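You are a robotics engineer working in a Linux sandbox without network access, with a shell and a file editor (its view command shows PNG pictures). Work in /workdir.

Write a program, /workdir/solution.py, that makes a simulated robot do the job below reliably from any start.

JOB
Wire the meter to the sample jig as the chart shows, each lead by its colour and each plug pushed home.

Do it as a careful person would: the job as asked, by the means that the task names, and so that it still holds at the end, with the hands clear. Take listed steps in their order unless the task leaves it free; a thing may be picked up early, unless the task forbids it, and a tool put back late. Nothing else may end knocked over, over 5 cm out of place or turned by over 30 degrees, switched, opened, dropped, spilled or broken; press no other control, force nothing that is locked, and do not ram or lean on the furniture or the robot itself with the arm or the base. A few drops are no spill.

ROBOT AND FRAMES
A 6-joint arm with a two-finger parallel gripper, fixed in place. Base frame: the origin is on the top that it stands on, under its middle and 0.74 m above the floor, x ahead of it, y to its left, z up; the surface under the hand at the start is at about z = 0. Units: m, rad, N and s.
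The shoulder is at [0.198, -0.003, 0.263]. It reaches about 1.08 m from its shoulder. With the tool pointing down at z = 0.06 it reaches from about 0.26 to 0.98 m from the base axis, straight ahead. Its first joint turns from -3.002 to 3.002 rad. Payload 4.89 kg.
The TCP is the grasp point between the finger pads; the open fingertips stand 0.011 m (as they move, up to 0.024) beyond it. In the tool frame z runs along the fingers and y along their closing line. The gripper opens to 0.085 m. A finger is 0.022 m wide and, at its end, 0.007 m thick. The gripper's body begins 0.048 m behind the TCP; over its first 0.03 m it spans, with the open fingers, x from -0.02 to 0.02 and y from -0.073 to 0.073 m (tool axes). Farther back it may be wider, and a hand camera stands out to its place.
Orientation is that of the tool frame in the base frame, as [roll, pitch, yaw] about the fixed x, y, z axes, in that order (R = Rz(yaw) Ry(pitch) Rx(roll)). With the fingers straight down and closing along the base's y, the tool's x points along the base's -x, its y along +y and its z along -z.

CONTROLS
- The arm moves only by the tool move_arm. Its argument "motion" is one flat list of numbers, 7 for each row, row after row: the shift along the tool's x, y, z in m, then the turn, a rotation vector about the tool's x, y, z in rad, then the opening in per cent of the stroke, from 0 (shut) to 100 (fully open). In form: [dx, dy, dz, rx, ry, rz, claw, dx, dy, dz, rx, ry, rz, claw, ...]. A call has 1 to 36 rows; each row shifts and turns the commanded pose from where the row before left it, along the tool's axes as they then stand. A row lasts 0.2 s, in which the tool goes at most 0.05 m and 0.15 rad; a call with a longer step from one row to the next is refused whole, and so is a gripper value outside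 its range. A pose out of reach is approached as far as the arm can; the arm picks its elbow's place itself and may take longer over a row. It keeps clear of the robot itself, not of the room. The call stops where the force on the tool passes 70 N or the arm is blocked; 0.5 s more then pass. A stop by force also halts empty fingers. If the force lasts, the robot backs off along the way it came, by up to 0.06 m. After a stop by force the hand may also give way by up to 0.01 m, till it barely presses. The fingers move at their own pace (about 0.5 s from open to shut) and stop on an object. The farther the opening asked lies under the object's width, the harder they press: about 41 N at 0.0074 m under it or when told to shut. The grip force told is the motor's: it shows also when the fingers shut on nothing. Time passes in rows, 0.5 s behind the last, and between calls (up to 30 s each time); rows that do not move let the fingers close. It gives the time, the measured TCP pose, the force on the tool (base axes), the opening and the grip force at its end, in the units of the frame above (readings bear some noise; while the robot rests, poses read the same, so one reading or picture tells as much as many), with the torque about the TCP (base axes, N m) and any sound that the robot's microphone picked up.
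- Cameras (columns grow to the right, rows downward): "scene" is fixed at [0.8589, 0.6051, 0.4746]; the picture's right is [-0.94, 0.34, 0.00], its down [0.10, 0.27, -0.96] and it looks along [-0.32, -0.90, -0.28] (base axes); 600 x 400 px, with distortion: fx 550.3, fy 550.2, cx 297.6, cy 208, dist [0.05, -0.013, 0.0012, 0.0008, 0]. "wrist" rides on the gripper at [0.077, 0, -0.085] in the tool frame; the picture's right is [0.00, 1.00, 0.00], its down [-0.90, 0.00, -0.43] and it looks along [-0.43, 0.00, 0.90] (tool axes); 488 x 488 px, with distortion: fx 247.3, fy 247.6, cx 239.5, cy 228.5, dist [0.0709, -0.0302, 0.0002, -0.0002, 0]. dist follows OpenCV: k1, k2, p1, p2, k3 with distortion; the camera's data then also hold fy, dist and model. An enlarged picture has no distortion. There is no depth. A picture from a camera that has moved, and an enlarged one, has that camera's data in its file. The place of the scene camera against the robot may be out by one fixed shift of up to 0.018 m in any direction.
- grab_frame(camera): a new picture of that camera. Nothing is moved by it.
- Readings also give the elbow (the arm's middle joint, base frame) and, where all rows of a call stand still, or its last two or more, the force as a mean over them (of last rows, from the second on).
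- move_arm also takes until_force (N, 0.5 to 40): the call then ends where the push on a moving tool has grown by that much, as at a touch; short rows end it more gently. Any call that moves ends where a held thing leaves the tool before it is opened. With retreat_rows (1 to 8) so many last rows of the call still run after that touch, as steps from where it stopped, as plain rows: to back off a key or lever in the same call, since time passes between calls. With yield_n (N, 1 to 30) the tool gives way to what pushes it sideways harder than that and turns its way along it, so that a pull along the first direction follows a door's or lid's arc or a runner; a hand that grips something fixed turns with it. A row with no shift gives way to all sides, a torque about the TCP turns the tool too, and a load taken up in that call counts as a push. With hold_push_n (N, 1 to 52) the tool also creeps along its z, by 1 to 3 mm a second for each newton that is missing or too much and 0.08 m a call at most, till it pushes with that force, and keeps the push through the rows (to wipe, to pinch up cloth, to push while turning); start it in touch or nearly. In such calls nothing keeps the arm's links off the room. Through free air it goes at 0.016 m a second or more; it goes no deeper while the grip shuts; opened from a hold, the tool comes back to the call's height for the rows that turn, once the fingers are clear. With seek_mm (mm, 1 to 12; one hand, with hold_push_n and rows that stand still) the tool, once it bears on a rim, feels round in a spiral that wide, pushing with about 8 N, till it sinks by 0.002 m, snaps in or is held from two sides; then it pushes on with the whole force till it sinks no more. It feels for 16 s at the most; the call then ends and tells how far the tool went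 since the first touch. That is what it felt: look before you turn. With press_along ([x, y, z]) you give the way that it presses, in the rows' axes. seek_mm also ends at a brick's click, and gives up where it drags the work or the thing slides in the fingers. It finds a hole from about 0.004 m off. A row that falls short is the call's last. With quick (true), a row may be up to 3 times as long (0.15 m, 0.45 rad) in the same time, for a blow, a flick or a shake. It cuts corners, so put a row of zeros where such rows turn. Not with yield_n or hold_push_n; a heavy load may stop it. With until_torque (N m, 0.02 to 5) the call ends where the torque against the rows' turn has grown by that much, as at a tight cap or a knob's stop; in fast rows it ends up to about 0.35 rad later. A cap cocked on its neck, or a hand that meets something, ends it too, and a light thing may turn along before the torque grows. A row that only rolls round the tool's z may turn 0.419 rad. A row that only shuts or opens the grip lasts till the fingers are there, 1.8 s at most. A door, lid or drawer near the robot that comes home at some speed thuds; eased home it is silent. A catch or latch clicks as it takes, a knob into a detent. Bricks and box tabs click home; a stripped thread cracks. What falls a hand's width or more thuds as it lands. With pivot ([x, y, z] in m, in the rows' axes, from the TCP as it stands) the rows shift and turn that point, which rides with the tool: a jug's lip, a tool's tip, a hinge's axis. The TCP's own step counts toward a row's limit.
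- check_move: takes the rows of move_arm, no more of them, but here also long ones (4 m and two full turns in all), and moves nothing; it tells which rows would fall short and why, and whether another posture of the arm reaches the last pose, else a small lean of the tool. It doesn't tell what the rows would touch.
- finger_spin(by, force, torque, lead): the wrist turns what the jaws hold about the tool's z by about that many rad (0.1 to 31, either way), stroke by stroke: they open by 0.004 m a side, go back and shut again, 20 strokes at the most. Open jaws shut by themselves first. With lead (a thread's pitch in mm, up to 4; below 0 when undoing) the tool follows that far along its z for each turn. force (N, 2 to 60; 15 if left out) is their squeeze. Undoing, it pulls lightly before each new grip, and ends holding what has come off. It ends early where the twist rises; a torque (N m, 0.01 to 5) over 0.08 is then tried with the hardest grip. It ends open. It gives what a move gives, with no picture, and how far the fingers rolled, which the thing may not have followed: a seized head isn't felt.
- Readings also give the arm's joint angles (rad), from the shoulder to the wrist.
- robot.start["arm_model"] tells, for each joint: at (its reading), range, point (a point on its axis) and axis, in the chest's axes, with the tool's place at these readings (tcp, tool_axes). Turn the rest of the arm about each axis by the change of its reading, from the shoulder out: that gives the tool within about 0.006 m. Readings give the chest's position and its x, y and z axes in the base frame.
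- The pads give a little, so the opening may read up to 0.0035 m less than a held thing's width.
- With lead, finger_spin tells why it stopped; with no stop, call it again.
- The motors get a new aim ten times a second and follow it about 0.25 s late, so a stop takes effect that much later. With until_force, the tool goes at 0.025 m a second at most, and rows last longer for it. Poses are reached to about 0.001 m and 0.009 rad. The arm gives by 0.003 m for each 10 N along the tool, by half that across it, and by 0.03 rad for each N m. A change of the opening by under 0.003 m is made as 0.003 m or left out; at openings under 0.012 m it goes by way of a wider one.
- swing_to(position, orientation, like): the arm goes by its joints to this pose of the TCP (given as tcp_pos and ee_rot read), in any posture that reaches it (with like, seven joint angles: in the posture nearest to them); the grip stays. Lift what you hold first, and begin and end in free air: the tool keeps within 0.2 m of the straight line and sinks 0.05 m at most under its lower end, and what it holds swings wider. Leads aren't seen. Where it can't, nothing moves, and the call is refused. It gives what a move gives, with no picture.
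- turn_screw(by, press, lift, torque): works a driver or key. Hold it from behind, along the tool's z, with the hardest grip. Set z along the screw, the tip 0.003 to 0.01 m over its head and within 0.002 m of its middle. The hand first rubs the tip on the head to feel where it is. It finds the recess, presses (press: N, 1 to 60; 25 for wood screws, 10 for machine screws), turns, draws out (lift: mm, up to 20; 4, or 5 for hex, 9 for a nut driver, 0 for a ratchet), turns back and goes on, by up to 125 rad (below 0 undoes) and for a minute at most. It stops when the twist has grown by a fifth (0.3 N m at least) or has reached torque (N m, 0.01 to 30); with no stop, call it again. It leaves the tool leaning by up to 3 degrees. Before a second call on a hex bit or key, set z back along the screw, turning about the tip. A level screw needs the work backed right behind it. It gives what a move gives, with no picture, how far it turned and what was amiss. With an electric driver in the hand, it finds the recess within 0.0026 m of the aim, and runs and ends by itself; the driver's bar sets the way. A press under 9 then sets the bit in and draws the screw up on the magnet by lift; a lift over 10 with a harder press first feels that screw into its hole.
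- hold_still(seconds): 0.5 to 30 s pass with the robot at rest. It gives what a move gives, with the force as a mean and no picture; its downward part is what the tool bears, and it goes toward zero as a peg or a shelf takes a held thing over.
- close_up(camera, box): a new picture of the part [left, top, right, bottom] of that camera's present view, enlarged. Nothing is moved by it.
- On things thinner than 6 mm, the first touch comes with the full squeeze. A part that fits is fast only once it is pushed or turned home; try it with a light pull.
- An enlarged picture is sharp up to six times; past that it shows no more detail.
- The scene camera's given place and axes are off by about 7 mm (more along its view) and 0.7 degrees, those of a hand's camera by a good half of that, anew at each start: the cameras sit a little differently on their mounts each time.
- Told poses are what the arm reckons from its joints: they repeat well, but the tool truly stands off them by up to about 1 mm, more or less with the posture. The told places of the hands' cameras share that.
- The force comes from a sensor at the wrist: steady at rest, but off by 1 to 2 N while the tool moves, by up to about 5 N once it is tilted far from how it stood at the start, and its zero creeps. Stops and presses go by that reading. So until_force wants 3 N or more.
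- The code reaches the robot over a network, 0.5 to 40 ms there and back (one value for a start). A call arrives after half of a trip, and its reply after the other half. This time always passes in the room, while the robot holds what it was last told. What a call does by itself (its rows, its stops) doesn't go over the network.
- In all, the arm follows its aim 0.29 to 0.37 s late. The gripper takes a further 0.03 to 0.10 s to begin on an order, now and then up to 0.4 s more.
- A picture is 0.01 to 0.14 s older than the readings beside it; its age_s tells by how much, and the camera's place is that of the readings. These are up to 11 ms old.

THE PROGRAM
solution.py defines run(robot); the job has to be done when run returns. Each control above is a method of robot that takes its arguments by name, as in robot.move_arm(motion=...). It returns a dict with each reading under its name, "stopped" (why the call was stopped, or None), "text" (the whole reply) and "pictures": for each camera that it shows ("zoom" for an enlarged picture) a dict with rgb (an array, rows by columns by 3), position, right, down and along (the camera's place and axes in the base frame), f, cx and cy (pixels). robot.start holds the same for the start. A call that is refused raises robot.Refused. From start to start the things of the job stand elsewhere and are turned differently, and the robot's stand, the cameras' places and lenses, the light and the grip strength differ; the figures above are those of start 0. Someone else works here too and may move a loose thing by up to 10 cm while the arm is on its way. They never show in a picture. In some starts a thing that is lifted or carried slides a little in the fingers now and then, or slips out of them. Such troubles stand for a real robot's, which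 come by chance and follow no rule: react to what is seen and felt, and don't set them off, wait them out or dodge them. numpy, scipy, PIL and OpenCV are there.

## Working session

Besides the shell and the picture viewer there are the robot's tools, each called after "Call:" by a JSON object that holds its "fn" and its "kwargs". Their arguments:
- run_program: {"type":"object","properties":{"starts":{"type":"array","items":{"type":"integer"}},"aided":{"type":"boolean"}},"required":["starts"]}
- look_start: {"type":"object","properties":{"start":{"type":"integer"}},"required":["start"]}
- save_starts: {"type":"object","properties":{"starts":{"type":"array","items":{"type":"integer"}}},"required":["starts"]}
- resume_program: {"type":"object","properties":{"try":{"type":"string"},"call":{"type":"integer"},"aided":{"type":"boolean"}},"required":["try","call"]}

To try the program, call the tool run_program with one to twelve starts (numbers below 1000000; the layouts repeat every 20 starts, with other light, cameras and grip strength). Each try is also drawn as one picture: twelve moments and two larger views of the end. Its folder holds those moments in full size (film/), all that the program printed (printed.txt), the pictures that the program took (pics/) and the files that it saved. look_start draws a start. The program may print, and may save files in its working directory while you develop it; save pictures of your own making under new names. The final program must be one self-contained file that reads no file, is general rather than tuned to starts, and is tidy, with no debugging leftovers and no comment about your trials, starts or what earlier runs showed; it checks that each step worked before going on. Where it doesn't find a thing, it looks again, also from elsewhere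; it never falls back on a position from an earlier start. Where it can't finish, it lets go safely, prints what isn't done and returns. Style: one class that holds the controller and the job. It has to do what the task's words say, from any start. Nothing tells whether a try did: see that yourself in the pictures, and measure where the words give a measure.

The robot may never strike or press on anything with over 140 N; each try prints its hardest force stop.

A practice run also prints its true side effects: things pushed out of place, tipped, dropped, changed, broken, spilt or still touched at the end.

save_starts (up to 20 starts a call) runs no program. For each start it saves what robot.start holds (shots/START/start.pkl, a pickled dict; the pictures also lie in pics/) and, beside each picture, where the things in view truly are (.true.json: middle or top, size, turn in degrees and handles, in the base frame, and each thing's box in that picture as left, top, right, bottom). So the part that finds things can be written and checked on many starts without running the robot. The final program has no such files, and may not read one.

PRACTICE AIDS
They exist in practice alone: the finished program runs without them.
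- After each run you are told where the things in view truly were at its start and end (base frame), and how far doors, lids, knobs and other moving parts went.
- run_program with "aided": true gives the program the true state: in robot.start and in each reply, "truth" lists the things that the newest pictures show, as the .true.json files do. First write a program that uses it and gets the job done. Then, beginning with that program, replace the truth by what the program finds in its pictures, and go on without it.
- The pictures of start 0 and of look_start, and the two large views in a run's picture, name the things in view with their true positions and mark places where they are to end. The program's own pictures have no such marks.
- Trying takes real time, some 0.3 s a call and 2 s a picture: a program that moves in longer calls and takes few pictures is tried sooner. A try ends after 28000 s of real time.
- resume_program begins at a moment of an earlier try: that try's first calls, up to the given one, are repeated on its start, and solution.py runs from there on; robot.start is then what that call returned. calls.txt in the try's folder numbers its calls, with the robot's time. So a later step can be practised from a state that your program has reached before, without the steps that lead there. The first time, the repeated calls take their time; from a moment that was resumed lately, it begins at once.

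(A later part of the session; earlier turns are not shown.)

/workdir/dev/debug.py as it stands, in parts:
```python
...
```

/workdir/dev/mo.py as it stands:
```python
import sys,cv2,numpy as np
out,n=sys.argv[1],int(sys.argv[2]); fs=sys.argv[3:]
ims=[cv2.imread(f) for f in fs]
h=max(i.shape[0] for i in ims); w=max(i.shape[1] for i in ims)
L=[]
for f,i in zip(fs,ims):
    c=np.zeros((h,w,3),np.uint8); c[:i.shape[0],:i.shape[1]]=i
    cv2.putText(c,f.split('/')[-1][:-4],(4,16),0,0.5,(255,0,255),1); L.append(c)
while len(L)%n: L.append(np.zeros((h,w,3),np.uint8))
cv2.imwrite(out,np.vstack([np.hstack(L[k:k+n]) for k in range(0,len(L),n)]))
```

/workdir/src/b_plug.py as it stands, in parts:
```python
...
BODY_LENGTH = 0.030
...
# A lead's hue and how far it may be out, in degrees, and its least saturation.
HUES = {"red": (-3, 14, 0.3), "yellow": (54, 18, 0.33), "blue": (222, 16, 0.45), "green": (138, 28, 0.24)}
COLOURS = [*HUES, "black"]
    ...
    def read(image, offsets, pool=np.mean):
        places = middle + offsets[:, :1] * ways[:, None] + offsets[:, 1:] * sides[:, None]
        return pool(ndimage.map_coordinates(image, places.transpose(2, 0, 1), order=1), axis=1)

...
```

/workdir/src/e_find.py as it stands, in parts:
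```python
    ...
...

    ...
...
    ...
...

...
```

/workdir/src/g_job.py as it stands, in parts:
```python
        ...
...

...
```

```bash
        foreign = (np.ptp(ratio, axis=1) > 0.05 * ratio.mean(axis=1)) | (ratio.mean(axis=1) < 0.6)
        beyond = ndimage.minimum_filter1d(foreign, 21) & (np.arange(len(foreign)) > 80)
        self.table_edge = 0.07 + 0.001 * (beyond.argmax() if beyond.any() else len(beyond))
        self.cells = plane_grid(self.origin, self.bench[1], self.bench[0],
                                (CASE_BACK, self.table_edge + 0.025), (-0.58, 0.58), 0.001)
        self.cells[..., 2] = self.ground(self.cells) + 2 * CORD_RADIUS

    def ground(self, points):
        """The height of the bench top, or of an instrument's, under each point."""
        on_case = box_distance(self.on_bench(points) * [1, 1, 0], self.cases()) < 0
        return self.origin[2] + PANEL_HEIGHT * on_case

    def map_pixels(self, points):
        return 1000 * (self.on_bench(points) - self.on_bench(self.cells[0, 0]))[..., :2]

    def survey(self, places=(-0.3, 0.0, 0.3), lean=0.0):
        """Maps the leads from above and finds their loose plugs."""
        self.maps = {colour: np.zeros(self.cells.shape[:2], np.float32) for colour in COLOURS}
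        self.seen_from = np.full(self.cells.shape[:2], np.inf)
        for along in sorted(places, reverse=bool(self.on_bench(self.aim[0])[0] > 0)):
            target = self.spot(along, 0.1)
            if self.view_from(target, 0.45, UP + lean * self.bench[1], heading(-self.bench[1])):
                self.add_to_map(self.close_look(target, 0.23))
        self.plugs = {colour: self.loose_plugs(colour) for colour in self.wanted}

    def add_to_map(self, picture):
        """Enters what a picture shows better than the earlier ones did."""
        coarse = np.argwhere(in_view(picture, self.cells[::10, ::10]))
        if not len(coarse):
            return
        part = tuple(slice(max(low - 10, 0), high + 10)
                     for low, high in zip(10 * coarse.min(axis=0), 10 * coarse.max(axis=0)))
        cells = self.cells[part]
        rays = cells - picture["position"]
        local = rays @ self.aim[1]
        at_case_top = cells + rays * (self.sockets[0, 2] - cells[..., 2:]) / rays[..., 2:]
        clear = (local[..., 0] > -0.56 * local[..., 2]) & (self.ground(at_case_top) < cells[..., 2])
        better = clear & in_view(picture, cells, 2) & (norm(rays) < self.seen_from[part])
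        self.seen_from[part][better] = norm(rays)[better]
        pixels = project(picture, cells)
        for colour, share in picture["shares"].items():
            self.maps[colour][part][better] = read_pixels(share, pixels)[better]

    def lead_map(self, colour):
        """Where a lead lies; for the black one, without shadows and wide dark things."""
        share = self.maps[colour]
        if colour == "black":
            raised = self.cells[..., 2] > self.sockets[0, 2]
            panel = raised & (self.on_bench(self.cells)[..., 1] > -0.05)
            share = np.where(panel | np.isinf(self.seen_from), 1, share)
            shade = cv2.morphologyEx(share, cv2.MORPH_OPEN, np.ones((23, 23)))
            share = np.minimum(1.2 * (share - shade) / np.maximum(1 - shade, 0.4), 1)
        return share

    def open_sockets(self, colour):
        return [k for k in self.wanted[colour] if k not in self.seated]

    def loose_plugs(self, colour):
        """The plugs of a lead that are still to go in, from left to right."""
        missing = len(self.open_sockets(colour))
        if not missing:
            return []
        plugs = []
        for _, cell, way in find_plugs(self.lead_map(colour), self.maps["yellow"]):
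            middle = self.cells[tuple(cell)] + (BODY_RADIUS - 2 * CORD_RADIUS) * UP
            axis = way[0] * self.bench[1] + way[1] * self.bench[0]
            if all(norm(middle - self.sockets[k]) > 0.035 for k in self.wanted[colour] if k in self.seated):
                plugs.append(Plug(colour, middle + axis * BODY_LENGTH / 2, axis))
        return sorted(plugs[:missing], key=lambda plug: self.on_bench(plug.face)[0])

    def crossings(self, colour):
        """How often something lies across a lead: that cuts its picture into pieces."""
        lead = (self.lead_map(colour) > 0.4) & (self.on_bench(self.cells)[..., 1] < self.table_edge)
        _, _, sizes, _ = cv2.connectedComponentsWithStats(lead.astype(np.uint8))
        lengths = sizes[1:, cv2.CC_STAT_WIDTH] + sizes[1:, cv2.CC_STAT_HEIGHT]
        return max(int(np.sum(lengths > 45)) - 1, 0)

    def measure(self, plug):
        """A loose plug's exact pose, from two close looks; None if it isn't there."""
        middle = plug.face - plug.axis * BODY_LENGTH / 2
        side = np.cross(plug.axis, UP)
        side *= np.sign(dot(side, self.bench[1]) + 1e-9)
        pictures = []
        for lean in (0.05, 0.7):
            if self.view_from(middle, 0.24, UP + lean * side, heading(-side)):
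                pictures.append(self.close_look(middle, 0.06))
                if len(pictures) == 1:
                    self.add_to_map(pictures[0])
        if not pictures:
            return None
        lift = 0.004 if len(pictures) > 1 else 0.0002
        spread = np.diag([0.006, 0.006, lift, 30 * lift, 30 * lift, 0.25])
        face, axis, match = fit_plug(pictures, plug.colour, plug.face, plug.axis, spread)
        return Plug(plug.colour, face, axis) if match > 0.25 else None
EOF
cat > src/f_grip.py <<'EOF'

    # ------------------------------------------------------------------ choosing a grip

    def clutter(self, colour, leave_out=None):
        """Distances on the map from the other leads' cords, and from loose plugs."""
        cords = np.any([self.lead_map(other) > 0.5 for other in COLOURS if other != colour], axis=0)
        plugs = np.zeros(cords.shape, np.uint8)
        for plug in sum(self.plugs.values(), []):
            ends = [tuple(self.map_pixels(plug.face + reach * plug.axis).round().astype(int).tolist())
                    for reach in (PIN_LENGTH, 0, -0.005, 0.004 - BODY_LENGTH)]
            if leave_out is None or plug.colour != colour or norm(plug.face - leave_out.face) > 0.02:
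                cv2.line(plugs, *ends[:2], 1, 4)
                cv2.line(plugs, *ends[2:], 1, 13)
        if leave_out is not None:
            ends = [self.map_pixels(leave_out.face + reach * leave_out.axis).round().astype(int).tolist()
                    for reach in (PIN_LENGTH, 0)]
            cords = cv2.line(cords.astype(np.uint8), *ends, 0, 8) > 0
        return [(0.001 * cv2.distanceTransform((~mask).astype(np.uint8), cv2.DIST_L2, 3))
                for mask in (cords, plugs > 0)]

    def best_grip(self, points, ways, radius, clutter, tilts, turns, costs=0.0, over_cords=False):
        """The best way to take a round thing at one of these points, where it runs along ways.

        The fingers reach down to the ground, or with over_cords just to the top of a cord on it.
        """
        points, ways = np.atleast_2d(points), np.atleast_2d(ways)
        which, tilt, turn, roll = (grid.ravel() for grid in np.meshgrid(
            np.arange(len(points)), tilts, turns, [0, -0.09, 0.09, -0.18, 0.18]))
        point, ahead = points[which], level(heading(ways)[which] + turn)
        axes = turned(attitude(heading(-ahead), -tilt).transpose(0, 2, 1),
                      ahead[:, None], roll[:, None]).transpose(0, 2, 1)
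        up = turned(UP, ahead, roll)
        skew = np.abs(np.tan(turn))
        opening = (2 * radius + 0.0065) * np.hypot(1, skew) + 0.016 * skew
        floor = np.maximum(self.ground(point) + (0.0045 if over_cords else 0.0007), point[:, 2] - 0.006)
        depth = point[:, 2] - floor - (opening / 2 + FINGER_THICKNESS) * np.abs(np.sin(roll))
        corner = np.stack([FINGER_HALF_WIDTH * np.sign(tilt), 0 * tilt, FINGER_END + 0 * tilt], 1)
        place = point - depth[:, None] * up - (axes @ corner[..., None])[..., 0]

        def room(distances, lengths):
            shares, lengths = (grid.ravel() for grid in np.meshgrid([-1, -0.7, -0.4, 0.4, 0.7, 1], lengths))
            across = np.cross(UP, ahead) * (opening[:, None] / 2 + FINGER_THICKNESS)
            marks = point[:, None] + shares[:, None] * across[:, None] + lengths[:, None] * ahead[:, None]
            return read_pixels(distances, self.map_pixels(marks)).min(axis=1)

        upright = tilt == 0
        cord_room = np.where(upright, room(clutter[0], np.linspace(-0.011, 0.011, 7)),
                             room(clutter[0], np.linspace(-0.004, 0.009, 5)))
        plug_room = room(clutter[1], np.linspace(-0.011, 0.016, 8))
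        cost = ((costs + np.zeros(len(points)))[which] + np.abs(tilt - tilts[0]) + 2 * skew + 3 * np.abs(roll)
                + 100 * np.maximum(0.004 - plug_room, 0) + 100 * np.maximum(0.004 - cord_room, 0))
        good = (plug_room > 0) & (over_cords | (cord_room > 0.0009))
        good &= depth > min(0.2 * radius, radius - 0.0018)
        for k in np.array_split(np.flatnonzero(good)[np.argsort(cost[good])], good.sum() // 60 + 1):
            for width in np.unique(opening[k].round(3)):
                same = k[opening[k].round(3) == width]
                good[same] = (self.workable(place[same], axes[same], 0.002, width)
                              & self.workable(place[same] + 0.05 * up[same], axes[same], 0.002, width))
            for best in k[good[k]]:
                return Grip(cost[best], place[best], axes[best], opening[best], up[best])
        return None

    def plugging_grip(self, plug, clutter):
        """A slanted grip from behind, with which a plug can be pushed in."""
        return self.best_grip(plug.face - GRIP_DEPTH * plug.axis, plug.axis, BODY_RADIUS, clutter,
                              [0.61, 0.52], [0, -0.12, 0.12, -0.24, 0.24, -0.36, 0.36])

    def shifting_grip(self, plug, clutter):
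        """A light grip from above, good enough to lay a plug elsewhere."""
        middle = plug.face - plug.axis * BODY_LENGTH / 2
        turns = np.add.outer([0, np.pi], [0, -0.25, 0.25, -0.5, 0.5]).ravel()
        grips = [self.best_grip(middle, plug.axis, BODY_RADIUS, clutter, [0], turns, cost, over)
                 for cost, over in ((0.0, False), (0.3, True))]
        return min((grip for grip in grips if grip), key=lambda grip: grip.cost, default=None)

    def cord_grip(self, plug, clutter):
        """A grip on a plug's cord, as near to the plug as there is room for the fingers."""
        share = self.lead_map(plug.colour)
        smooth = cv2.GaussianBlur(share, (0, 0), 2.5)
        down, right = np.gradient(smooth)
        slant = 0.5 * np.arctan2(*(cv2.GaussianBlur(term, (0, 0), 4) for term in (
            2 * down * right, right * right - down * down)))
        ridge = ndimage.gaussian_laplace(share, 2.5)
        distance = norm(self.cells - plug.face)
        good = (share > 0.6) & (smooth < 0.85) & (ridge < 0.9 * ndimage.minimum_filter(ridge, 5))
        good &= (distance > 0.055) & (distance < 0.3) & (ridge < -0.02)
        good &= self.on_bench(self.cells)[..., 1] < self.table_edge - 0.01
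        points = (self.cells[good] - CORD_RADIUS * UP)[::4]
        if not len(points):
            return None
        ways = level(heading(self.bench[1]) - slant[good][::4])
        turns = np.add.outer([0, np.pi], [0, -0.4, 0.4]).ravel()
        return self.best_grip(points, ways, CORD_RADIUS + 0.0005, clutter, [0], turns, 8 * distance[good][::4])

    # ------------------------------------------------------------------ taking and laying down

    def take(self, grip, plug=None):
        """Shuts the fingers on what the grip is meant for; gives its width."""
        self.opening = grip.opening
        self.travel(grip.place + 0.04 * grip.up, grip.axes)
        self.rest()
        if plug and not self.shows(plug):
            raise Trouble(f"the {plug.colour} plug is no longer where it was")
        self.glide(grip.place + 0.018 * grip.up, grip.axes, step=0.01)
        if self.glide(grip.place, grip.axes, step=0.002, until_force=6):
            self.glide(self.aim[0] + 0.0005 * grip.up)
        self.set_opening(0.0)
        return self.reading["gripper_width"]

    def shows(self, plug):
        """Whether a new picture has the plug's colour where its body should be."""
        picture = self.close_look(plug.face - plug.axis * BODY_LENGTH / 2, 0.03)
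        inside = outline(plug.face, plug.axis, picture["position"], -0.002)
        return read_share(picture, picture["shares"][plug.colour], inside).mean() > 0.5

    def holds_plug(self):
        return abs(self.reading["gripper_width"] - 2 * BODY_RADIUS) < 0.0018

    def let_go(self, opening=0.022):
        """Opens the fingers and lifts them clear."""
        self.set_opening(opening)
        self.glide(self.raised(self.aim, self.aim[0][2] + 0.06)[0], step=0.015)

    def in_hand(self, plug):
        """A plug's pose in tool axes once the fingers have shut on it and lined it up."""
        place, axes = self.measured()
        held = (plug.face - GRIP_DEPTH * plug.axis - place) @ axes * [1, 0, 1]
        axis = unit(plug.axis @ axes * [1, 0, 1])
        return Plug(plug.colour, held + GRIP_DEPTH * axis, axis)

    def free_place(self, plug, clutter):
        """A clear place on the bench near a plug where it can be taken for plugging in."""
        here = self.on_bench(plug.face)
        along, front, turn = (grid.ravel() for grid in np.meshgrid(
            np.clip(here[0], -0.3, 0.3) + np.arange(-0.12, 0.12, 0.008),
            np.arange(CASE_FRONT + 0.07, self.table_edge - 0.035, 0.005), [0, -0.3, 0.3]))
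        outward = self.bench[0] * np.sign(dot(plug.axis, self.bench[0]) + 1e-9)
        faces, axes = self.spot(along, front, BODY_RADIUS), level(heading(outward) + turn)
        marks = faces[:, None] - np.linspace(-0.012, 0.04, 9)[:, None] * axes[:, None]
        room = read_pixels(np.minimum(*clutter), self.map_pixels(marks)) + 0.012 * (np.arange(9) < 3)
        shift = faces - plug.face
        cost = (norm(shift) + 0.5 * np.maximum(-shift @ plug.axis, 0) + 0.05 * np.abs(turn)
                + 15 * np.maximum(0.027 - room.min(axis=1), 0)
                + np.maximum(front - self.table_edge + 0.06, 0))
        hands = attitude(heading(-axes), -0.61)
        for best in np.argsort(cost)[:400:4]:
            if self.workable(faces[best] + 0.02 * UP, hands[best], 0.008)[0]:
                return Plug(plug.colour, faces[best], axes[best])
        raise Trouble(f"there is no free place for the {plug.colour} plug")

    def lay_down(self, held, goal):
        """Lays the plug in the fingers on the bench, as near to a pose as the arm can."""
        tilt = np.arctan2(-held.axis[0], held.axis[2]) - np.pi / 2
        options = [attitude(heading(-goal.axis), np.clip(tilt, -0.7, 0.7))] if held.axis[0] < 0 else []
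        options.append(attitude(heading(goal.axis * np.sign(held.axis[0])), 0.0))
        for axes in options:
            place = goal.face - axes @ held.face
            if self.workable(place + 0.02 * UP, axes, 0.0)[0]:
                self.travel(place + 0.04 * UP, axes)
                break
        else:
            place = np.r_[self.aim[0][:2], self.ground(self.aim[0]) + FINGER_END]
        self.glide(place + 0.002 * UP, step=0.004, until_force=5)
        self.let_go()

    def shift_plug(self, plug, grip, clutter):
        """Lays an awkwardly placed plug in the clear."""
        goal = self.free_place(plug, clutter)
        self.take(grip, plug)
        if not self.holds_plug():
            self.let_go(grip.opening)
            raise Trouble(f"the {plug.colour} plug wasn't caught")
        held = self.in_hand(plug)
        self.glide(self.aim[0] + 0.035 * grip.up, step=0.01)
        self.lay_down(held, goal)

    def pull_cord(self, plug, grip):
        """Draws a plug that the fingers can't get at into the open by its cord."""
        if not 0.001 < self.take(grip) < 0.0065:
            self.let_go(grip.opening)
            raise Trouble(f"the {plug.colour} cord wasn't caught")
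        start = self.on_bench(self.aim[0])
        toward = self.on_bench(plug.face) - start
        length = norm(toward[:2])
        middle = (CASE_FRONT + self.table_edge) / 2
        height = max(0.8 * length, 0.07 if self.ground(plug.face) > 0.02 else 0.03)
        top = self.spot(np.clip(start[0], -0.3, 0.3), middle, FINGER_END + height)
        self.glide(self.aim[0] + 0.02 * grip.up, step=0.01)
        self.glide(self.raised((self.aim[0], self.aim[1]), self.aim[0][2] + 0.04 * (self.aim[0][2] < 0.06))[0])
        self.glide(top, step=0.015)
        away = -np.sign(toward[0]) * 0.35 * length * self.bench[0]
        self.glide(top + away - (height - 0.004) * UP, step=0.012)
        self.let_go(0.016)
EOF
cat > src/g_job.py <<'EOF'

    # ------------------------------------------------------------------ plugging in

    def sight_held(self, held):
        """The pose of the plug in the fingers as a picture shows it; None if that is unclear."""
        place, axes = self.measured()
        face, axis = place + axes @ held.face, axes @ held.axis
        picture = self.close_look(face - axis * BODY_LENGTH / 2, 0.03)
        spread = np.zeros((4, 6))
        spread[:3, :3] = 0.0004 * axes[:, 1], 0.001 * axis, 0.004 * np.cross(axis, axes[:, 1])
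        spread[3, 3:] = 0.12 * axes[:, 1]
        face, axis, match = fit_plug([picture], held.colour, face, axis, spread)
        self.match = match
        return Plug(held.colour, (face - place) @ axes, axis @ axes) if match > 0.12 else None

    def upright_pose(self, held, socket):
        """Tool axes that hold the plug upright with room to push it into a socket."""
        tilt = np.arctan2(-held.axis[0], held.axis[2])
        if held.face[0] * held.axis[0] + held.face[2] * held.axis[2] < 0 or not 0.7 < tilt < 1.25:
            return None
        for turn in (0, 0.15, -0.15, 0.3, -0.3, 0.45, -0.45, 0.6, -0.6, 0.8, -0.8):
            axes = attitude(heading(-self.bench[1]) + turn, tilt)
            home = self.sockets[socket] - axes @ held.face
            back = -level(heading(axes[:, 2]))
            places = home + np.array([0.002 * UP, 0.04 * UP + 0.04 * back])
            if self.workable(places, [axes] * 2, 0.001, 0.02).all():
                return axes
        return None

    def plug_in(self, plug, grip, socket):
        """Takes a plug from the bench and pushes it home."""
        self.take(grip, plug)
        if not self.holds_plug():
            self.let_go(grip.opening)
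            raise Trouble(f"the {plug.colour} plug wasn't caught")
        held = self.in_hand(plug)
        self.glide(self.aim[0] + 0.05 * grip.up, step=0.015)
        along = self.on_bench(self.sockets[socket])[0]
        for _ in range(3):
            self.travel(self.spot(along, 0.15, 0.11), attitude(heading(-self.bench[1]), 0.3))
            self.rest()
            if not self.holds_plug():
                raise Trouble(f"the {plug.colour} plug slipped out")
            held = self.sight_held(held) or held
            axes = self.upright_pose(held, socket)
            if axes is None:
                break
            if self.push_in(held, socket, axes):
                self.seated.add(socket)
                return
        side = 1 if socket >= 5 else -1
        guess = Plug(plug.colour, self.spot(along, 0.15), side * self.bench[0])
        self.lay_down(held, self.free_place(guess, self.clutter(plug.colour)))
        raise Trouble(f"the {plug.colour} plug didn't go in")

    def push_in(self, held, socket, axes):
        """Sets the held plug's pin on a socket, pushes it home and lets go; tells whether it did."""
        def pose(height, offset=0.0):
            return self.sockets[socket] + offset + (PIN_LENGTH + height) * UP - axes @ held.face

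        def depth():
            place, frame = self.measured()
            return self.sockets[socket][2] - (place + frame @ (held.face + PIN_LENGTH * held.axis))[2]

        back = -level(heading(axes[:, 2]))
        self.travel(pose(0.025, 0.04 * back), axes)
        self.glide(pose(0.008, 0.025 * back), axes, step=0.01)
        self.glide(pose(0.006), axes, step=0.008)
        self.rest()
        if not self.holds_plug():
            raise Trouble(f"the {held.colour} plug slipped out")
        self.sight_held(held)
        self.heard = ""
        self.glide(pose(-0.02), axes, step=0.001, until_force=4)
        print("touch", round(depth() * 1000, 1), self.reading["wrist_force"])
        for force in (8, 8, 8):
            self.glide(self.aim[0] - 0.02 * UP, step=0.001, until_force=force)
            print("push", round(depth() * 1000, 1), self.reading["wrist_force"], "snap" in self.heard)
            if "snap" in self.heard or depth() < 0.001:
                break
        if "snap" not in self.heard:
            self.glide(self.aim[0] + 0.03 * UP, step=0.005)
            return False
        self.set_opening(0.021)
        self.glide(self.aim[0] + 0.02 * UP + 0.04 * back, step=0.012)
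        return True

    # ------------------------------------------------------------------ the job

    def next_plug(self):
        """The plug to deal with now and its socket; None if no loose plug is in sight."""
        options = []
        for colour, plugs in self.plugs.items():
            sockets = sorted(self.open_sockets(colour), key=lambda k: self.on_bench(self.sockets[k])[0])
            if not plugs:
                continue
            if len(plugs) < len(sockets):
                sockets = [min(sockets, key=lambda k: norm(self.sockets[k] - plugs[0].face))]
            lead_cost = 4 * self.crossings(colour) + 2 * self.setbacks[colour]
            lead_cost += 10 * (len(self.open_sockets(colour)) - len(plugs))
            lead_cost -= 30 * (len(self.open_sockets(colour)) == 1)
            grips = [self.plugging_grip(plug, self.clutter(colour, plug)) for plug in plugs]
            lead_cost += sum(grip.cost if grip else 3 for grip in grips)
            for k, (plug, socket) in enumerate(zip(plugs, sockets)):
                cost, ready = lead_cost + (1 if grips[k] is None else 0), True
                if len(plugs) == 2:
                    other = plugs[1 - k].face - self.sockets[socket]
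                    drawn = self.on_bench(self.sockets[socket] + other * min(1, LEAD_SPAN / norm(other)))
                    cornered = abs(drawn[0]) < 0.33 and drawn[1] < CASE_FRONT + 0.045
                    cost += 10 * max(norm(other) - LEAD_SPAN, 0) + 5 * cornered
                    ready = not cornered
                options.append((cost, plug, socket) if ready else (cost, plugs[1 - k], None))
        return min(options, key=lambda option: option[0])[1:] if options else None

    def deal_with(self, plug, socket):
        """Plugs a plug in if it lies well for that and has a socket, else brings it into the clear."""
        seen = self.measure(plug)
        if seen is None:
            raise Trouble(f"the {plug.colour} plug wasn't seen from near")
        clutter = self.clutter(seen.colour, seen)
        grip = None if socket is None else self.plugging_grip(seen, clutter)
        if grip:
            return self.plug_in(seen, grip, socket)
        grip = self.shifting_grip(seen, clutter)
        if grip:
            return self.shift_plug(seen, grip, clutter)
        grip = self.cord_grip(seen, clutter)
        if grip:
            return self.pull_cord(seen, grip)
        raise Trouble(f"the {plug.colour} plug can't be got at")

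    def wire(self):
        self.find_instruments()
        self.calibrate()
        self.read_chart()
        self.study_bench()
        for _ in range(24):
            if len(self.seated) == 10:
                break
            self.survey()
            choice = self.next_plug()
            if choice is None:
                break
            try:
                self.deal_with(*choice)
            except Trouble as trouble:
                print(trouble)
                self.setbacks[choice[0].colour] += 1
                self.let_go()
        self.survey()


def run(robot):
    Wiring(robot).wire()
EOF
python - <<'EOF'
p='/workdir/src/b_plug.py'; s=open(p).read()
s=s.replace('''CORD_RADIUS = 0.002
''','''CORD_RADIUS = 0.002
GRIP_DEPTH = 0.0235  # how far behind the body's face the fingers' lower corners take it
LEAD_SPAN = 0.43  # a loose plug farther than this from the other's socket gets drawn along
''')
open(p,'w').write(s)
EOF
cat > dev/debug.py <<'EOF'


import pickle, time, traceback
np.set_printoptions(precision=4, suppress=True, linewidth=250)
LOG = open("log.txt", "w"); _print = print; STATE = dict(n=0, w=None)
def print(*a):
    w = STATE["w"]; _print("%5.0f #%d" % (w.reading["time_s"], STATE["n"]) if w else "", *a, file=LOG, flush=True)
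def _f(w, x):
    if isinstance(x, Plug):
        if norm(x.face) < 0.08: return "held(%s f=%s tilt=%.1f)" % (x.colour, np.round(x.face * 1000, 1), np.degrees(np.arctan2(-x.axis[0], x.axis[2])))
        a = w.bench @ x.axis
        return "%s(%s h%d p%d)" % (x.colour, np.round(w.on_bench(x.face) * 1000).astype(int), np.degrees(heading(a)), np.degrees(np.arcsin(a[2])))
    if isinstance(x, Grip): return "grip(c%.2f %s o%.1f)" % (x.cost, np.round(w.on_bench(x.place) * 1000).astype(int), x.opening * 1000)
    if isinstance(x, tuple): return "(" + ", ".join(_f(w, y) for y in x) + ")"
    if isinstance(x, list): return "[..]"
    if isinstance(x, np.ndarray): return "arr"
    return str(x)
def _wrap(name, pre=False):
    f = getattr(Wiring, name)
    def g(w, *a, **k):
        if pre: print(">", name, _f(w, a))
        r = f(w, *a, **k)
        if not pre: print(name, _f(w, r), "m%.2f" % STATE.get("m", 0) if name in ("measure", "sight_held") else "")
        return r
    setattr(Wiring, name, g)
for n in ("next_plug", "measure", "take", "in_hand", "sight_held", "free_place"): _wrap(n)
for n in ("plug_in", "shift_plug", "pull_cord", "lay_down"): _wrap(n, True)
_fit = fit_plug
def fit_plug(pictures, colour, face, axis, spread):
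    r = _fit(pictures, colour, face, axis, spread); STATE["m"] = r[2]
    ims = []
    for p in pictures:
        im = p["rgb"].copy()
        for q in project(p, outline(r[0], r[1], p["position"], 0)): cv2.circle(im, tuple(np.round(q).astype(int).tolist()), 2, (255, 0, 255), -1)
        ims.append(im)
    cv2.imwrite("fit_%03d.jpg" % STATE["n"], np.hstack(ims)[..., ::-1])
    if len(spread) < 6: pickle.dump(([{k: v for k, v in p.items() if k != "shares"} for p in pictures], colour, face, axis, spread, STATE["w"].white, STATE["w"].measured(), STATE.get("truth")), open("fit_%03d.pkl" % STATE["n"], "wb"))
    return r
_survey = Wiring.survey
def survey(w, *a, **k):
    _survey(w, *a, **k)
    pal = dict(red=(255, 0, 0), yellow=(255, 255, 0), blue=(60, 90, 255), green=(0, 255, 0), black=(255, 255, 255))
    im = np.clip(sum(w.lead_map(c)[..., None] * np.array(pal[c]) for c in COLOURS) + 40 * np.isinf(w.seen_from)[..., None] + 25 * (w.cells[..., 2:] > 0.03), 0, 255).astype("uint8")
    for p in sum(w.plugs.values(), []):
        cv2.arrowedLine(im, *[tuple(w.map_pixels(p.face + d * p.axis).round().astype(int).tolist()) for d in (-0.03, 0.02)], (255, 0, 255), 1)
    cv2.imwrite("map_%03d.png" % STATE["n"], im[..., ::-1])
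    print("survey", {c[:3]: (len(p), w.crossings(c)) for c, p in w.plugs.items() if w.open_sockets(c)})
Wiring.survey = survey
class Spy:
    def __init__(s, r): s.r = r; s.start = r.start; s.Refused = r.Refused
    def __getattr__(s, n):
        f = getattr(s.r, n)
        def g(**k):
            r = f(**k); STATE["n"] += 1
            if "truth" in r: STATE["truth"] = r["truth"]
            odd = [x for x in r["text"].split("\n") if x.startswith("heard") and "snap" not in x or "reach" in x or (x.startswith("stopped") and "as was asked" not in x)]
            if odd: print("!!", [x[:150] for x in odd])
            return r
        return g
def run(robot):
    w = STATE["w"] = Wiring(Spy(robot)); t0 = time.time()
    try: w.wire()
    except Exception: print(traceback.format_exc()); _print(traceback.format_exc()[-400:])
    print("end", w.sockets[[2, 7]].ravel(), w.table_edge); _print("seated", len(w.seated), "real %d" % (time.time() - t0), w.setbacks)
EOF
cat > build.sh <<'EOF'
#!/bin/bash
cd /workdir; cat src/[a-z]_*.py > solution.py
if [ "$1" != final ]; then cat dev/debug.py $2 >> solution.py; fi
python -m py_compile solution.py && wc -l solution.py
EOF
chmod +x build.sh && ./build.sh
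```

```text
1203 solution.py
```

Call:
{"fn": "run_program", "kwargs": {"starts": [15,14], "aided": true}}

```text
start 15: the program ran to its end; ended at 2181 s after 1370 calls; force stops 0; side effects: none; picture: runs/009_start15/film.png
truly, at the start (base frame, m): red lead middle [0.576, -0.354, 0.003]; red plug middle [0.588, -0.622, 0.007], turned -6.0 degrees; red plug middle [0.564, -0.086, 0.007], turned -113.0 degrees; yellow lead middle [0.555, -0.435, 0.003]; yellow plug middle [0.555, -0.703, 0.006], turned -1.0 degrees; yellow plug middle [0.555, -0.167, 0.006], turned -179.0 degrees; blue lead middle [0.521, -0.45, 0.003]; blue plug middle [0.521, -0.718, 0.006], turned -1.0 degrees; blue plug middle [0.521, -0.182, 0.006], turned -179.0 degrees; black lead middle [0.488, -0.435, 0.003]; black plug middle [0.488, -0.703, 0.007], turned -174.0 degrees; black plug middle [0.488, -0.167, 0.007], turned -177.0 degrees; green lead middle [0.456, -0.477, 0.003]; green plug middle [0.453, -0.745, 0.007], turned -177.0 degrees; green plug middle [0.458, -0.209, 0.007], turned -36.0 degrees
truly, at the end (base frame, m): red lead middle [0.558, -0.611, 0.006]; red plug middle [0.526, -0.665, 0.007], turned 154.0 degrees; red plug middle [0.591, -0.43, 0.007], turned 112.0 degrees; yellow lead middle [0.532, -0.499, 0.009]; yellow plug middle [0.618, -0.696, 0.009], turned -164.0 degrees; yellow plug middle [0.543, -0.328, 0.012], turned 61.0 degrees; blue lead middle [0.446, -0.518, 0.038]; blue plug middle [0.542, -0.593, 0.007], turned 34.0 degrees; blue plug middle [0.535, -0.362, 0.007], turned 155.0 degrees; black lead middle [0.472, -0.434, 0.003]; black plug middle [0.46, -0.702, 0.007], turned -159.0 degrees; black plug middle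 [0.488, -0.166, 0.007], turned -176.0 degrees; green lead middle [0.453, -0.477, 0.003]; green plug middle [0.452, -0.745, 0.007], turned -167.0 degrees; green plug middle [0.458, -0.209, 0.007], turned -174.0 degrees
seated 0 real 4872 {'red': 7, 'yellow': 8, 'blue': 4, 'green': 4, 'black': 0}

start 14: the program ran to its end; ended at 2156 s after 1370 calls; force stops 0; side effects: none; picture: runs/009_start14/film.png
truly, at the start (base frame, m): red lead middle [0.596, -0.504, 0.003]; red plug middle [0.589, -0.772, 0.007], turned -10.0 degrees; red plug middle [0.602, -0.236, 0.007], turned -117.0 degrees; yellow lead middle [0.555, -0.435, 0.003]; yellow plug middle [0.555, -0.703, 0.006], turned -1.0 degrees; yellow plug middle [0.555, -0.167, 0.006], turned -179.0 degrees; blue lead middle [0.521, -0.45, 0.003]; blue plug middle [0.521, -0.718, 0.006], turned -1.0 degrees; blue plug middle [0.521, -0.182, 0.006], turned -179.0 degrees; black lead middle [0.504, -0.558, 0.003]; black plug middle [0.502, -0.827, 0.007], turned -175.0 degrees; black plug middle [0.511, -0.29, 0.007], turned 179.0 degrees; green lead middle [0.472, -0.449, 0.003]; green plug middle [0.473, -0.717, 0.007], turned -176.0 degrees; green plug middle [0.469, -0.181, 0.007], turned -35.0 degrees
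truly, at the end (base frame, m): red lead middle [0.519, -0.535, 0.008]; red plug middle [0.533, -0.736, 0.007], turned 30.0 degrees; red plug middle [0.59, -0.341, 0.008], turned 136.0 degrees; yellow lead middle [0.498, -0.607, 0.01]; yellow plug middle [0.581, -0.678, 0.008], turned -9.0 degrees; yellow plug middle [0.52, -0.378, 0.007], turned 0.0 degrees; blue lead middle [0.524, -0.397, 0.011]; blue plug middle [0.505, -0.477, 0.007], turned -32.0 degrees; blue plug middle [0.497, -0.2, 0.007], turned 156.0 degrees; black lead middle [0.492, -0.558, 0.003]; black plug middle [0.502, -0.826, 0.007], turned -158.0 degrees; black plug middle [0.502, -0.291, 0.007], turned -177.0 degrees; green lead middle [0.528, -0.45, 0.018]; green plug middle [0.489, -0.531, 0.013], turned -169.0 degrees; green plug middle [0.548, -0.237, 0.007], turned 32.0 degrees
seated 0 real 5400 {'red': 5, 'yellow': 4, 'blue': 5, 'green': 7, 'black': 0}
```

```bash
cd /workdir && head -50 runs/009_start15/log.txt | cut -c1-170; wc -l src/*
```

```text
   46 #34 survey {'red': (2, 0), 'yel': (2, 0), 'blu': (2, 1), 'bla': (2, 7), 'gre': (2, 0)}
   46 #34 next_plug (red([377 185   6] h0 p0), 5) 
   53 #40 measure red([376 184   4] h-3 p-1) m0.82
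   53 #40 > plug_in (red([376 184   4] h-3 p-1), grip(c0.00 [348 185  27] o19.5), 5)
   65 #46 take 0.0129 
   65 #46 in_hand held(red f=[-10.2  -0.   34.9] tilt=53.5) 
   71 #50 sight_held held(red f=[-11.6  -0.1  33.2] tilt=53.9) m0.66
   77 #55 sight_held held(red f=[-12.3  -0.1  32.2] tilt=54.7) m0.59
   79 #56 touch 1.0 [1.4, 0.4, 2.2]
   83 #57 push 11.6 [0.5, 1.1, -0.5] False
   84 #58 push 11.6 [1.0, 0.8, 2.3] False
   86 #59 push 11.6 [1.4, 1.0, 2.9] False
   92 #63 sight_held held(red f=[-11.4  -0.   33.4] tilt=53.6) m0.64
   97 #68 sight_held held(red f=[-12.    0.   32.6] tilt=54.5) m0.55
  100 #69 touch 0.9 [0.9, 0.3, 1.1]
  103 #70 push 10.5 [0.5, 0.2, 0.6] False
  105 #71 push 10.5 [0.2, 0.5, 2.3] False
  106 #72 push 11.0 [0.1, 0.3, 1.5] False
  112 #76 sight_held held(red f=[-11.5  -0.1  33.3] tilt=53.2) m0.61
  118 #81 sight_held held(red f=[-11.9   0.1  33.2] tilt=52.5) m0.61
  121 #82 touch 4.8 [0.6, 0.9, 1.7]
  124 #83 push 9.9 [1.2, 1.2, 1.5] False
  125 #84 push 10.3 [1.4, 1.3, 1.2] False
  126 #85 push 10.3 [1.3, 0.9, 2.2] False
  128 #86 free_place red([ 60 205   6] h0 p0) 
  128 #86 > lay_down (held(red f=[-11.5  -0.1  33.3] tilt=53.2), red([ 60 205   6] h0 p0))
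  139 #90 the red plug didn't go in
  153 #101 survey {'red': (2, 0), 'yel': (2, 2), 'blu': (2, 3), 'bla': (2, 10), 'gre': (2, 2)}
  153 #101 next_plug (red([-201  240    6] h105 p0), 0) 
  161 #107 measure red([-199  238    4] h104 p-4) m0.78
  161 #107 > plug_in (red([-199  238    4] h104 p-4), grip(c0.00 [-192  210   27] o19.5), 0)
  173 #113 take 0.0129 
  173 #113 in_hand held(red f=[-9.7 -0.  34.6] tilt=50.3) 
  178 #117 sight_held held(red f=[-11.3   0.   32.5] tilt=52.6) m0.68
  184 #122 sight_held held(red f=[-11.9  -0.1  31.5] tilt=54.0) m0.63
  187 #123 touch 1.5 [0.3, 0.7, 1.8]
  188 #124 push 2.0 [1.0, 0.9, 1.4] False
  191 #125 push 8.3 [0.6, 1.4, -2.5] False
  193 #126 push 10.4 [1.0, 1.0, 1.3] False
  199 #130 sight_held held(red f=[-10.9  -0.   33. ] tilt=51.2) m0.67
  205 #135 sight_held held(red f=[-11.3   0.1  32.5] tilt=51.8) m0.63
  207 #136 touch 0.8 [0.0, 0.3, 2.9]
  209 #137 push 0.9 [0.5, 0.0, 3.0] False
  215 #141 sight_held held(red f=[-10.8  -0.   33.1] tilt=50.9) m0.66
  221 #146 sight_held held(red f=[-11.2  -0.   32.6] tilt=51.6) m0.64
  224 #147 touch 2.0 [0.7, 0.8, 1.4]
  227 #148 push 9.7 [0.2, -0.1, 3.4] False
  229 #149 push 10.1 [0.8, -0.3, 2.7] False
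  230 #150 push 10.1 [0.2, 0.0, 3.2] False
  232 #151 free_place red([-272  215    6] h180 p0) 
  162 src/a_head.py
   33 src/b_hand.py
  110 src/b_plug.py
   93 src/c_arm.py
  189 src/d_move.py
  205 src/e_find.py
  193 src/f_grip.py
  154 src/g_job.py
 1139 total
```

```bash
cd /workdir && python dev/mo.py view/a.png 2 runs/009_start15/fit_040.jpg runs/009_start15/fit_050.jpg runs/009_start15/map_034.png runs/009_start15/fit_055.jpg; tail -1 runs/009_start15/log.txt; sed -n 35,60p runs/009_start15/calls.txt | cut -c1-60 | tr '\n' ';'
```

```text
 2181 #1370 end [ 0.3816 -0.6004  0.049   0.3813 -0.3005  0.049 ] 0.27
35 49.1 s move_arm;36 50.0 s move_arm;37 50.0 s close_up;38 52.1 s move_arm;39 53.0 s move_arm;40 53.0 s close_up;41 58.7 s move_arm;42 59.6 s move_arm;43 59.6 s close_up;44 60.9 s move_arm;45 63.4 s move_arm;46 64.7 s move_arm;47 66.2 s move_arm;48 70.0 s move_arm;49 71.0 s move_arm;50 71.0 s close_up;51 73.1 s move_arm;52 74.4 s move_arm;53 75.9 s move_arm;54 76.8 s move_arm;55 76.8 s close_up;56 79.4 s move_arm;57 82.9 s move_arm;58 84.4 s move_arm;59 85.7 s move_arm;60 87.8 s move_arm;
```

View /workdir/view/a.png

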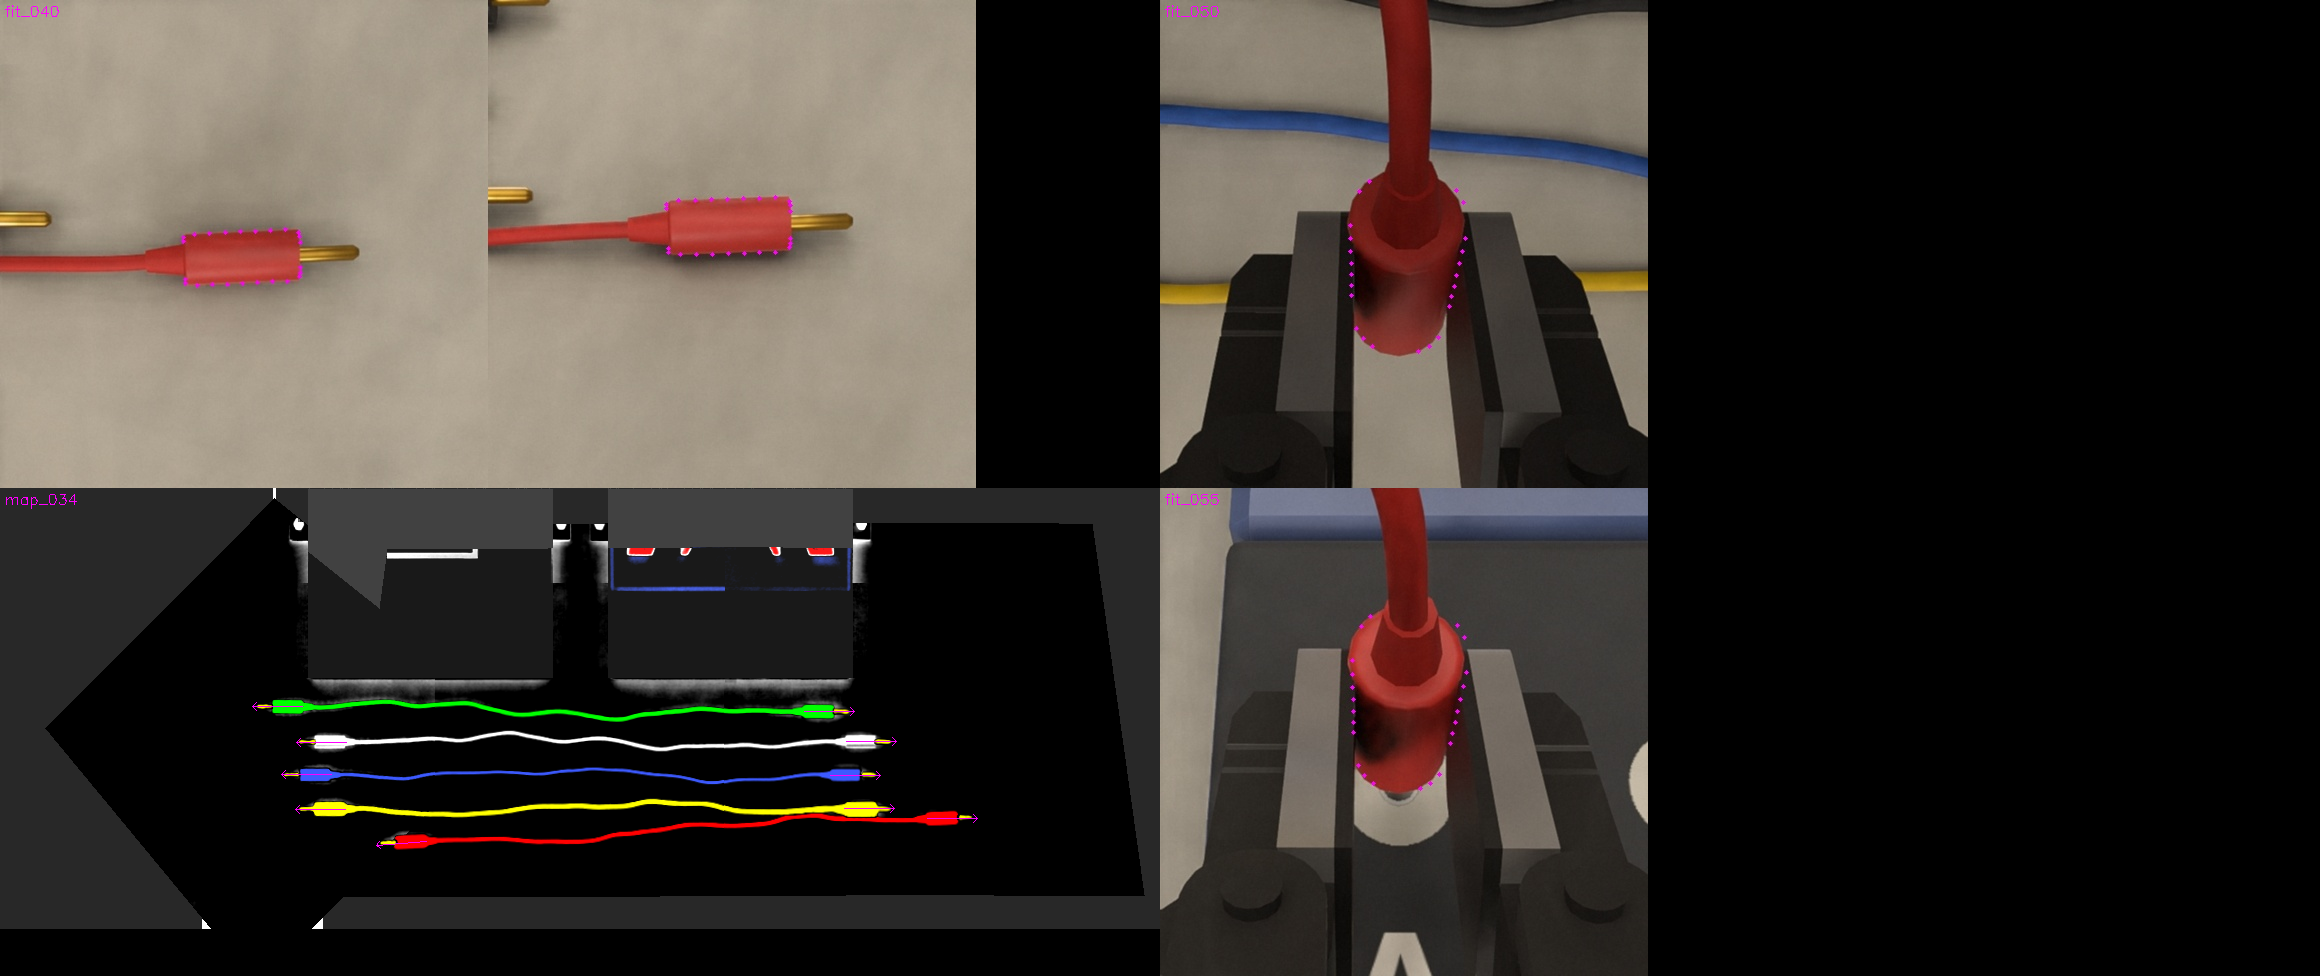

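```bash
cd /workdir && grep -h "measure" runs/009_start1[45]/log.txt | awk '{print $0}' | grep -o "[0-9]*\] h[-0-9]* p[-0-9]*) m.*" | sed 's/h[-0-9]* //' | tr '\n' ';'; tail -1 runs/009_start14/log.txt
python - <<'EOF'
p='/workdir/src/g_job.py'; s=open(p).read()
s=s.replace('for force in (8, 8, 8):','for force in (16, 24, 34):')
s=s.replace('if "snap" in self.heard or depth() < 0.001:','if "snap" in self.heard:')
s=s.replace('4 * self.crossings(colour)','4 * self.covered(colour)')
open(p,'w').write(s)
p='/workdir/src/e_find.py'; s=open(p).read()
a=s.index('    def crossings'); b=s.index('    def measure(')
s=s[:a]+'''    def covered(self, colour):
        """Whether something lies across a lead: that parts its two plugs on the map."""
        pieces = ndimage.label(self.lead_map(colour) > 0.3, np.ones((3, 3)))[0]
        middles = [self.map_pixels(plug.face - plug.axis * BODY_LENGTH / 2) for plug in self.plugs[colour]]
        return len({pieces[round(row), round(column)] for column, row in middles}) > 1

'''+s[b:]
open(p,'w').write(s)
p='/workdir/src/b_plug.py'; s=open(p).read()
s=s.replace('(222, 16, 0.45)','(222, 16, 0.41)')
open(p,'w').write(s)
p='/workdir/dev/debug.py'; s=open(p).read()
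s=s.replace('w.crossings(c)','int(w.covered(c))')
s=s.replace('''def survey(w, *a, **k):
''','''class Enough(BaseException): pass
def survey(w, *a, **k):
    if w.reading["time_s"] > LIMIT or sum(w.setbacks.values()) > SETBACKS: raise Enough()
''')
s=s.replace('''    except Exception:''','''    except Enough: print("ENOUGH")
    except Exception:''')
s+='LIMIT = 900; SETBACKS = 6\n'
open(p,'w').write(s)
EOF
echo "LIMIT=100; SETBACKS=0" > dev/lim.py; ./build.sh dev dev/lim.py
```

```text
4] p-2) m0.81;6] p0) m0.79;5] p-1) m0.82;4] p-3) m0.83;5] p-10) m0.85;6] p1) m0.82;5] p-1) m0.83;5] p0) m0.82;6] p2) m0.82;5] p0) m0.84;5] p-1) m0.83;5] p-1) m0.81;5] p-1) m0.84;6] p0) m0.69;6] p4) m0.78;6] p1) m0.73;5] p-1) m0.81;6] p3) m0.79;11] p8) m0.73;13] p4) m0.71;5] p1) m0.80;6] p2) m0.80;5] p-13) m0.82;6] p2) m0.83;4] p-1) m0.82;4] p-4) m0.78;5] p3) m0.82;5] p3) m0.82;4] p-1) m0.83;5] p3) m0.79;4] p-2) m0.79;6] p3) m0.80;6] p5) m0.79;4] p-1) m0.82;5] p-3) m0.80;6] p2) m0.81;4] p-1) m0.82;5] p3) m0.78;4] p-1) m0.84;5] p1) m0.79;4] p0) m0.78;6] p4) m0.76;6] p0) m0.84;3] p-5) m0.75;4] p-3) m0.82;5] p2) m0.81;4] p-8) m0.85;4] p-4) m0.84; 2156 #1370 end [ 0.3793 -0.6006  0.0486  0.3794 -0.3008  0.0486] 0.27
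1207 solution.py
```

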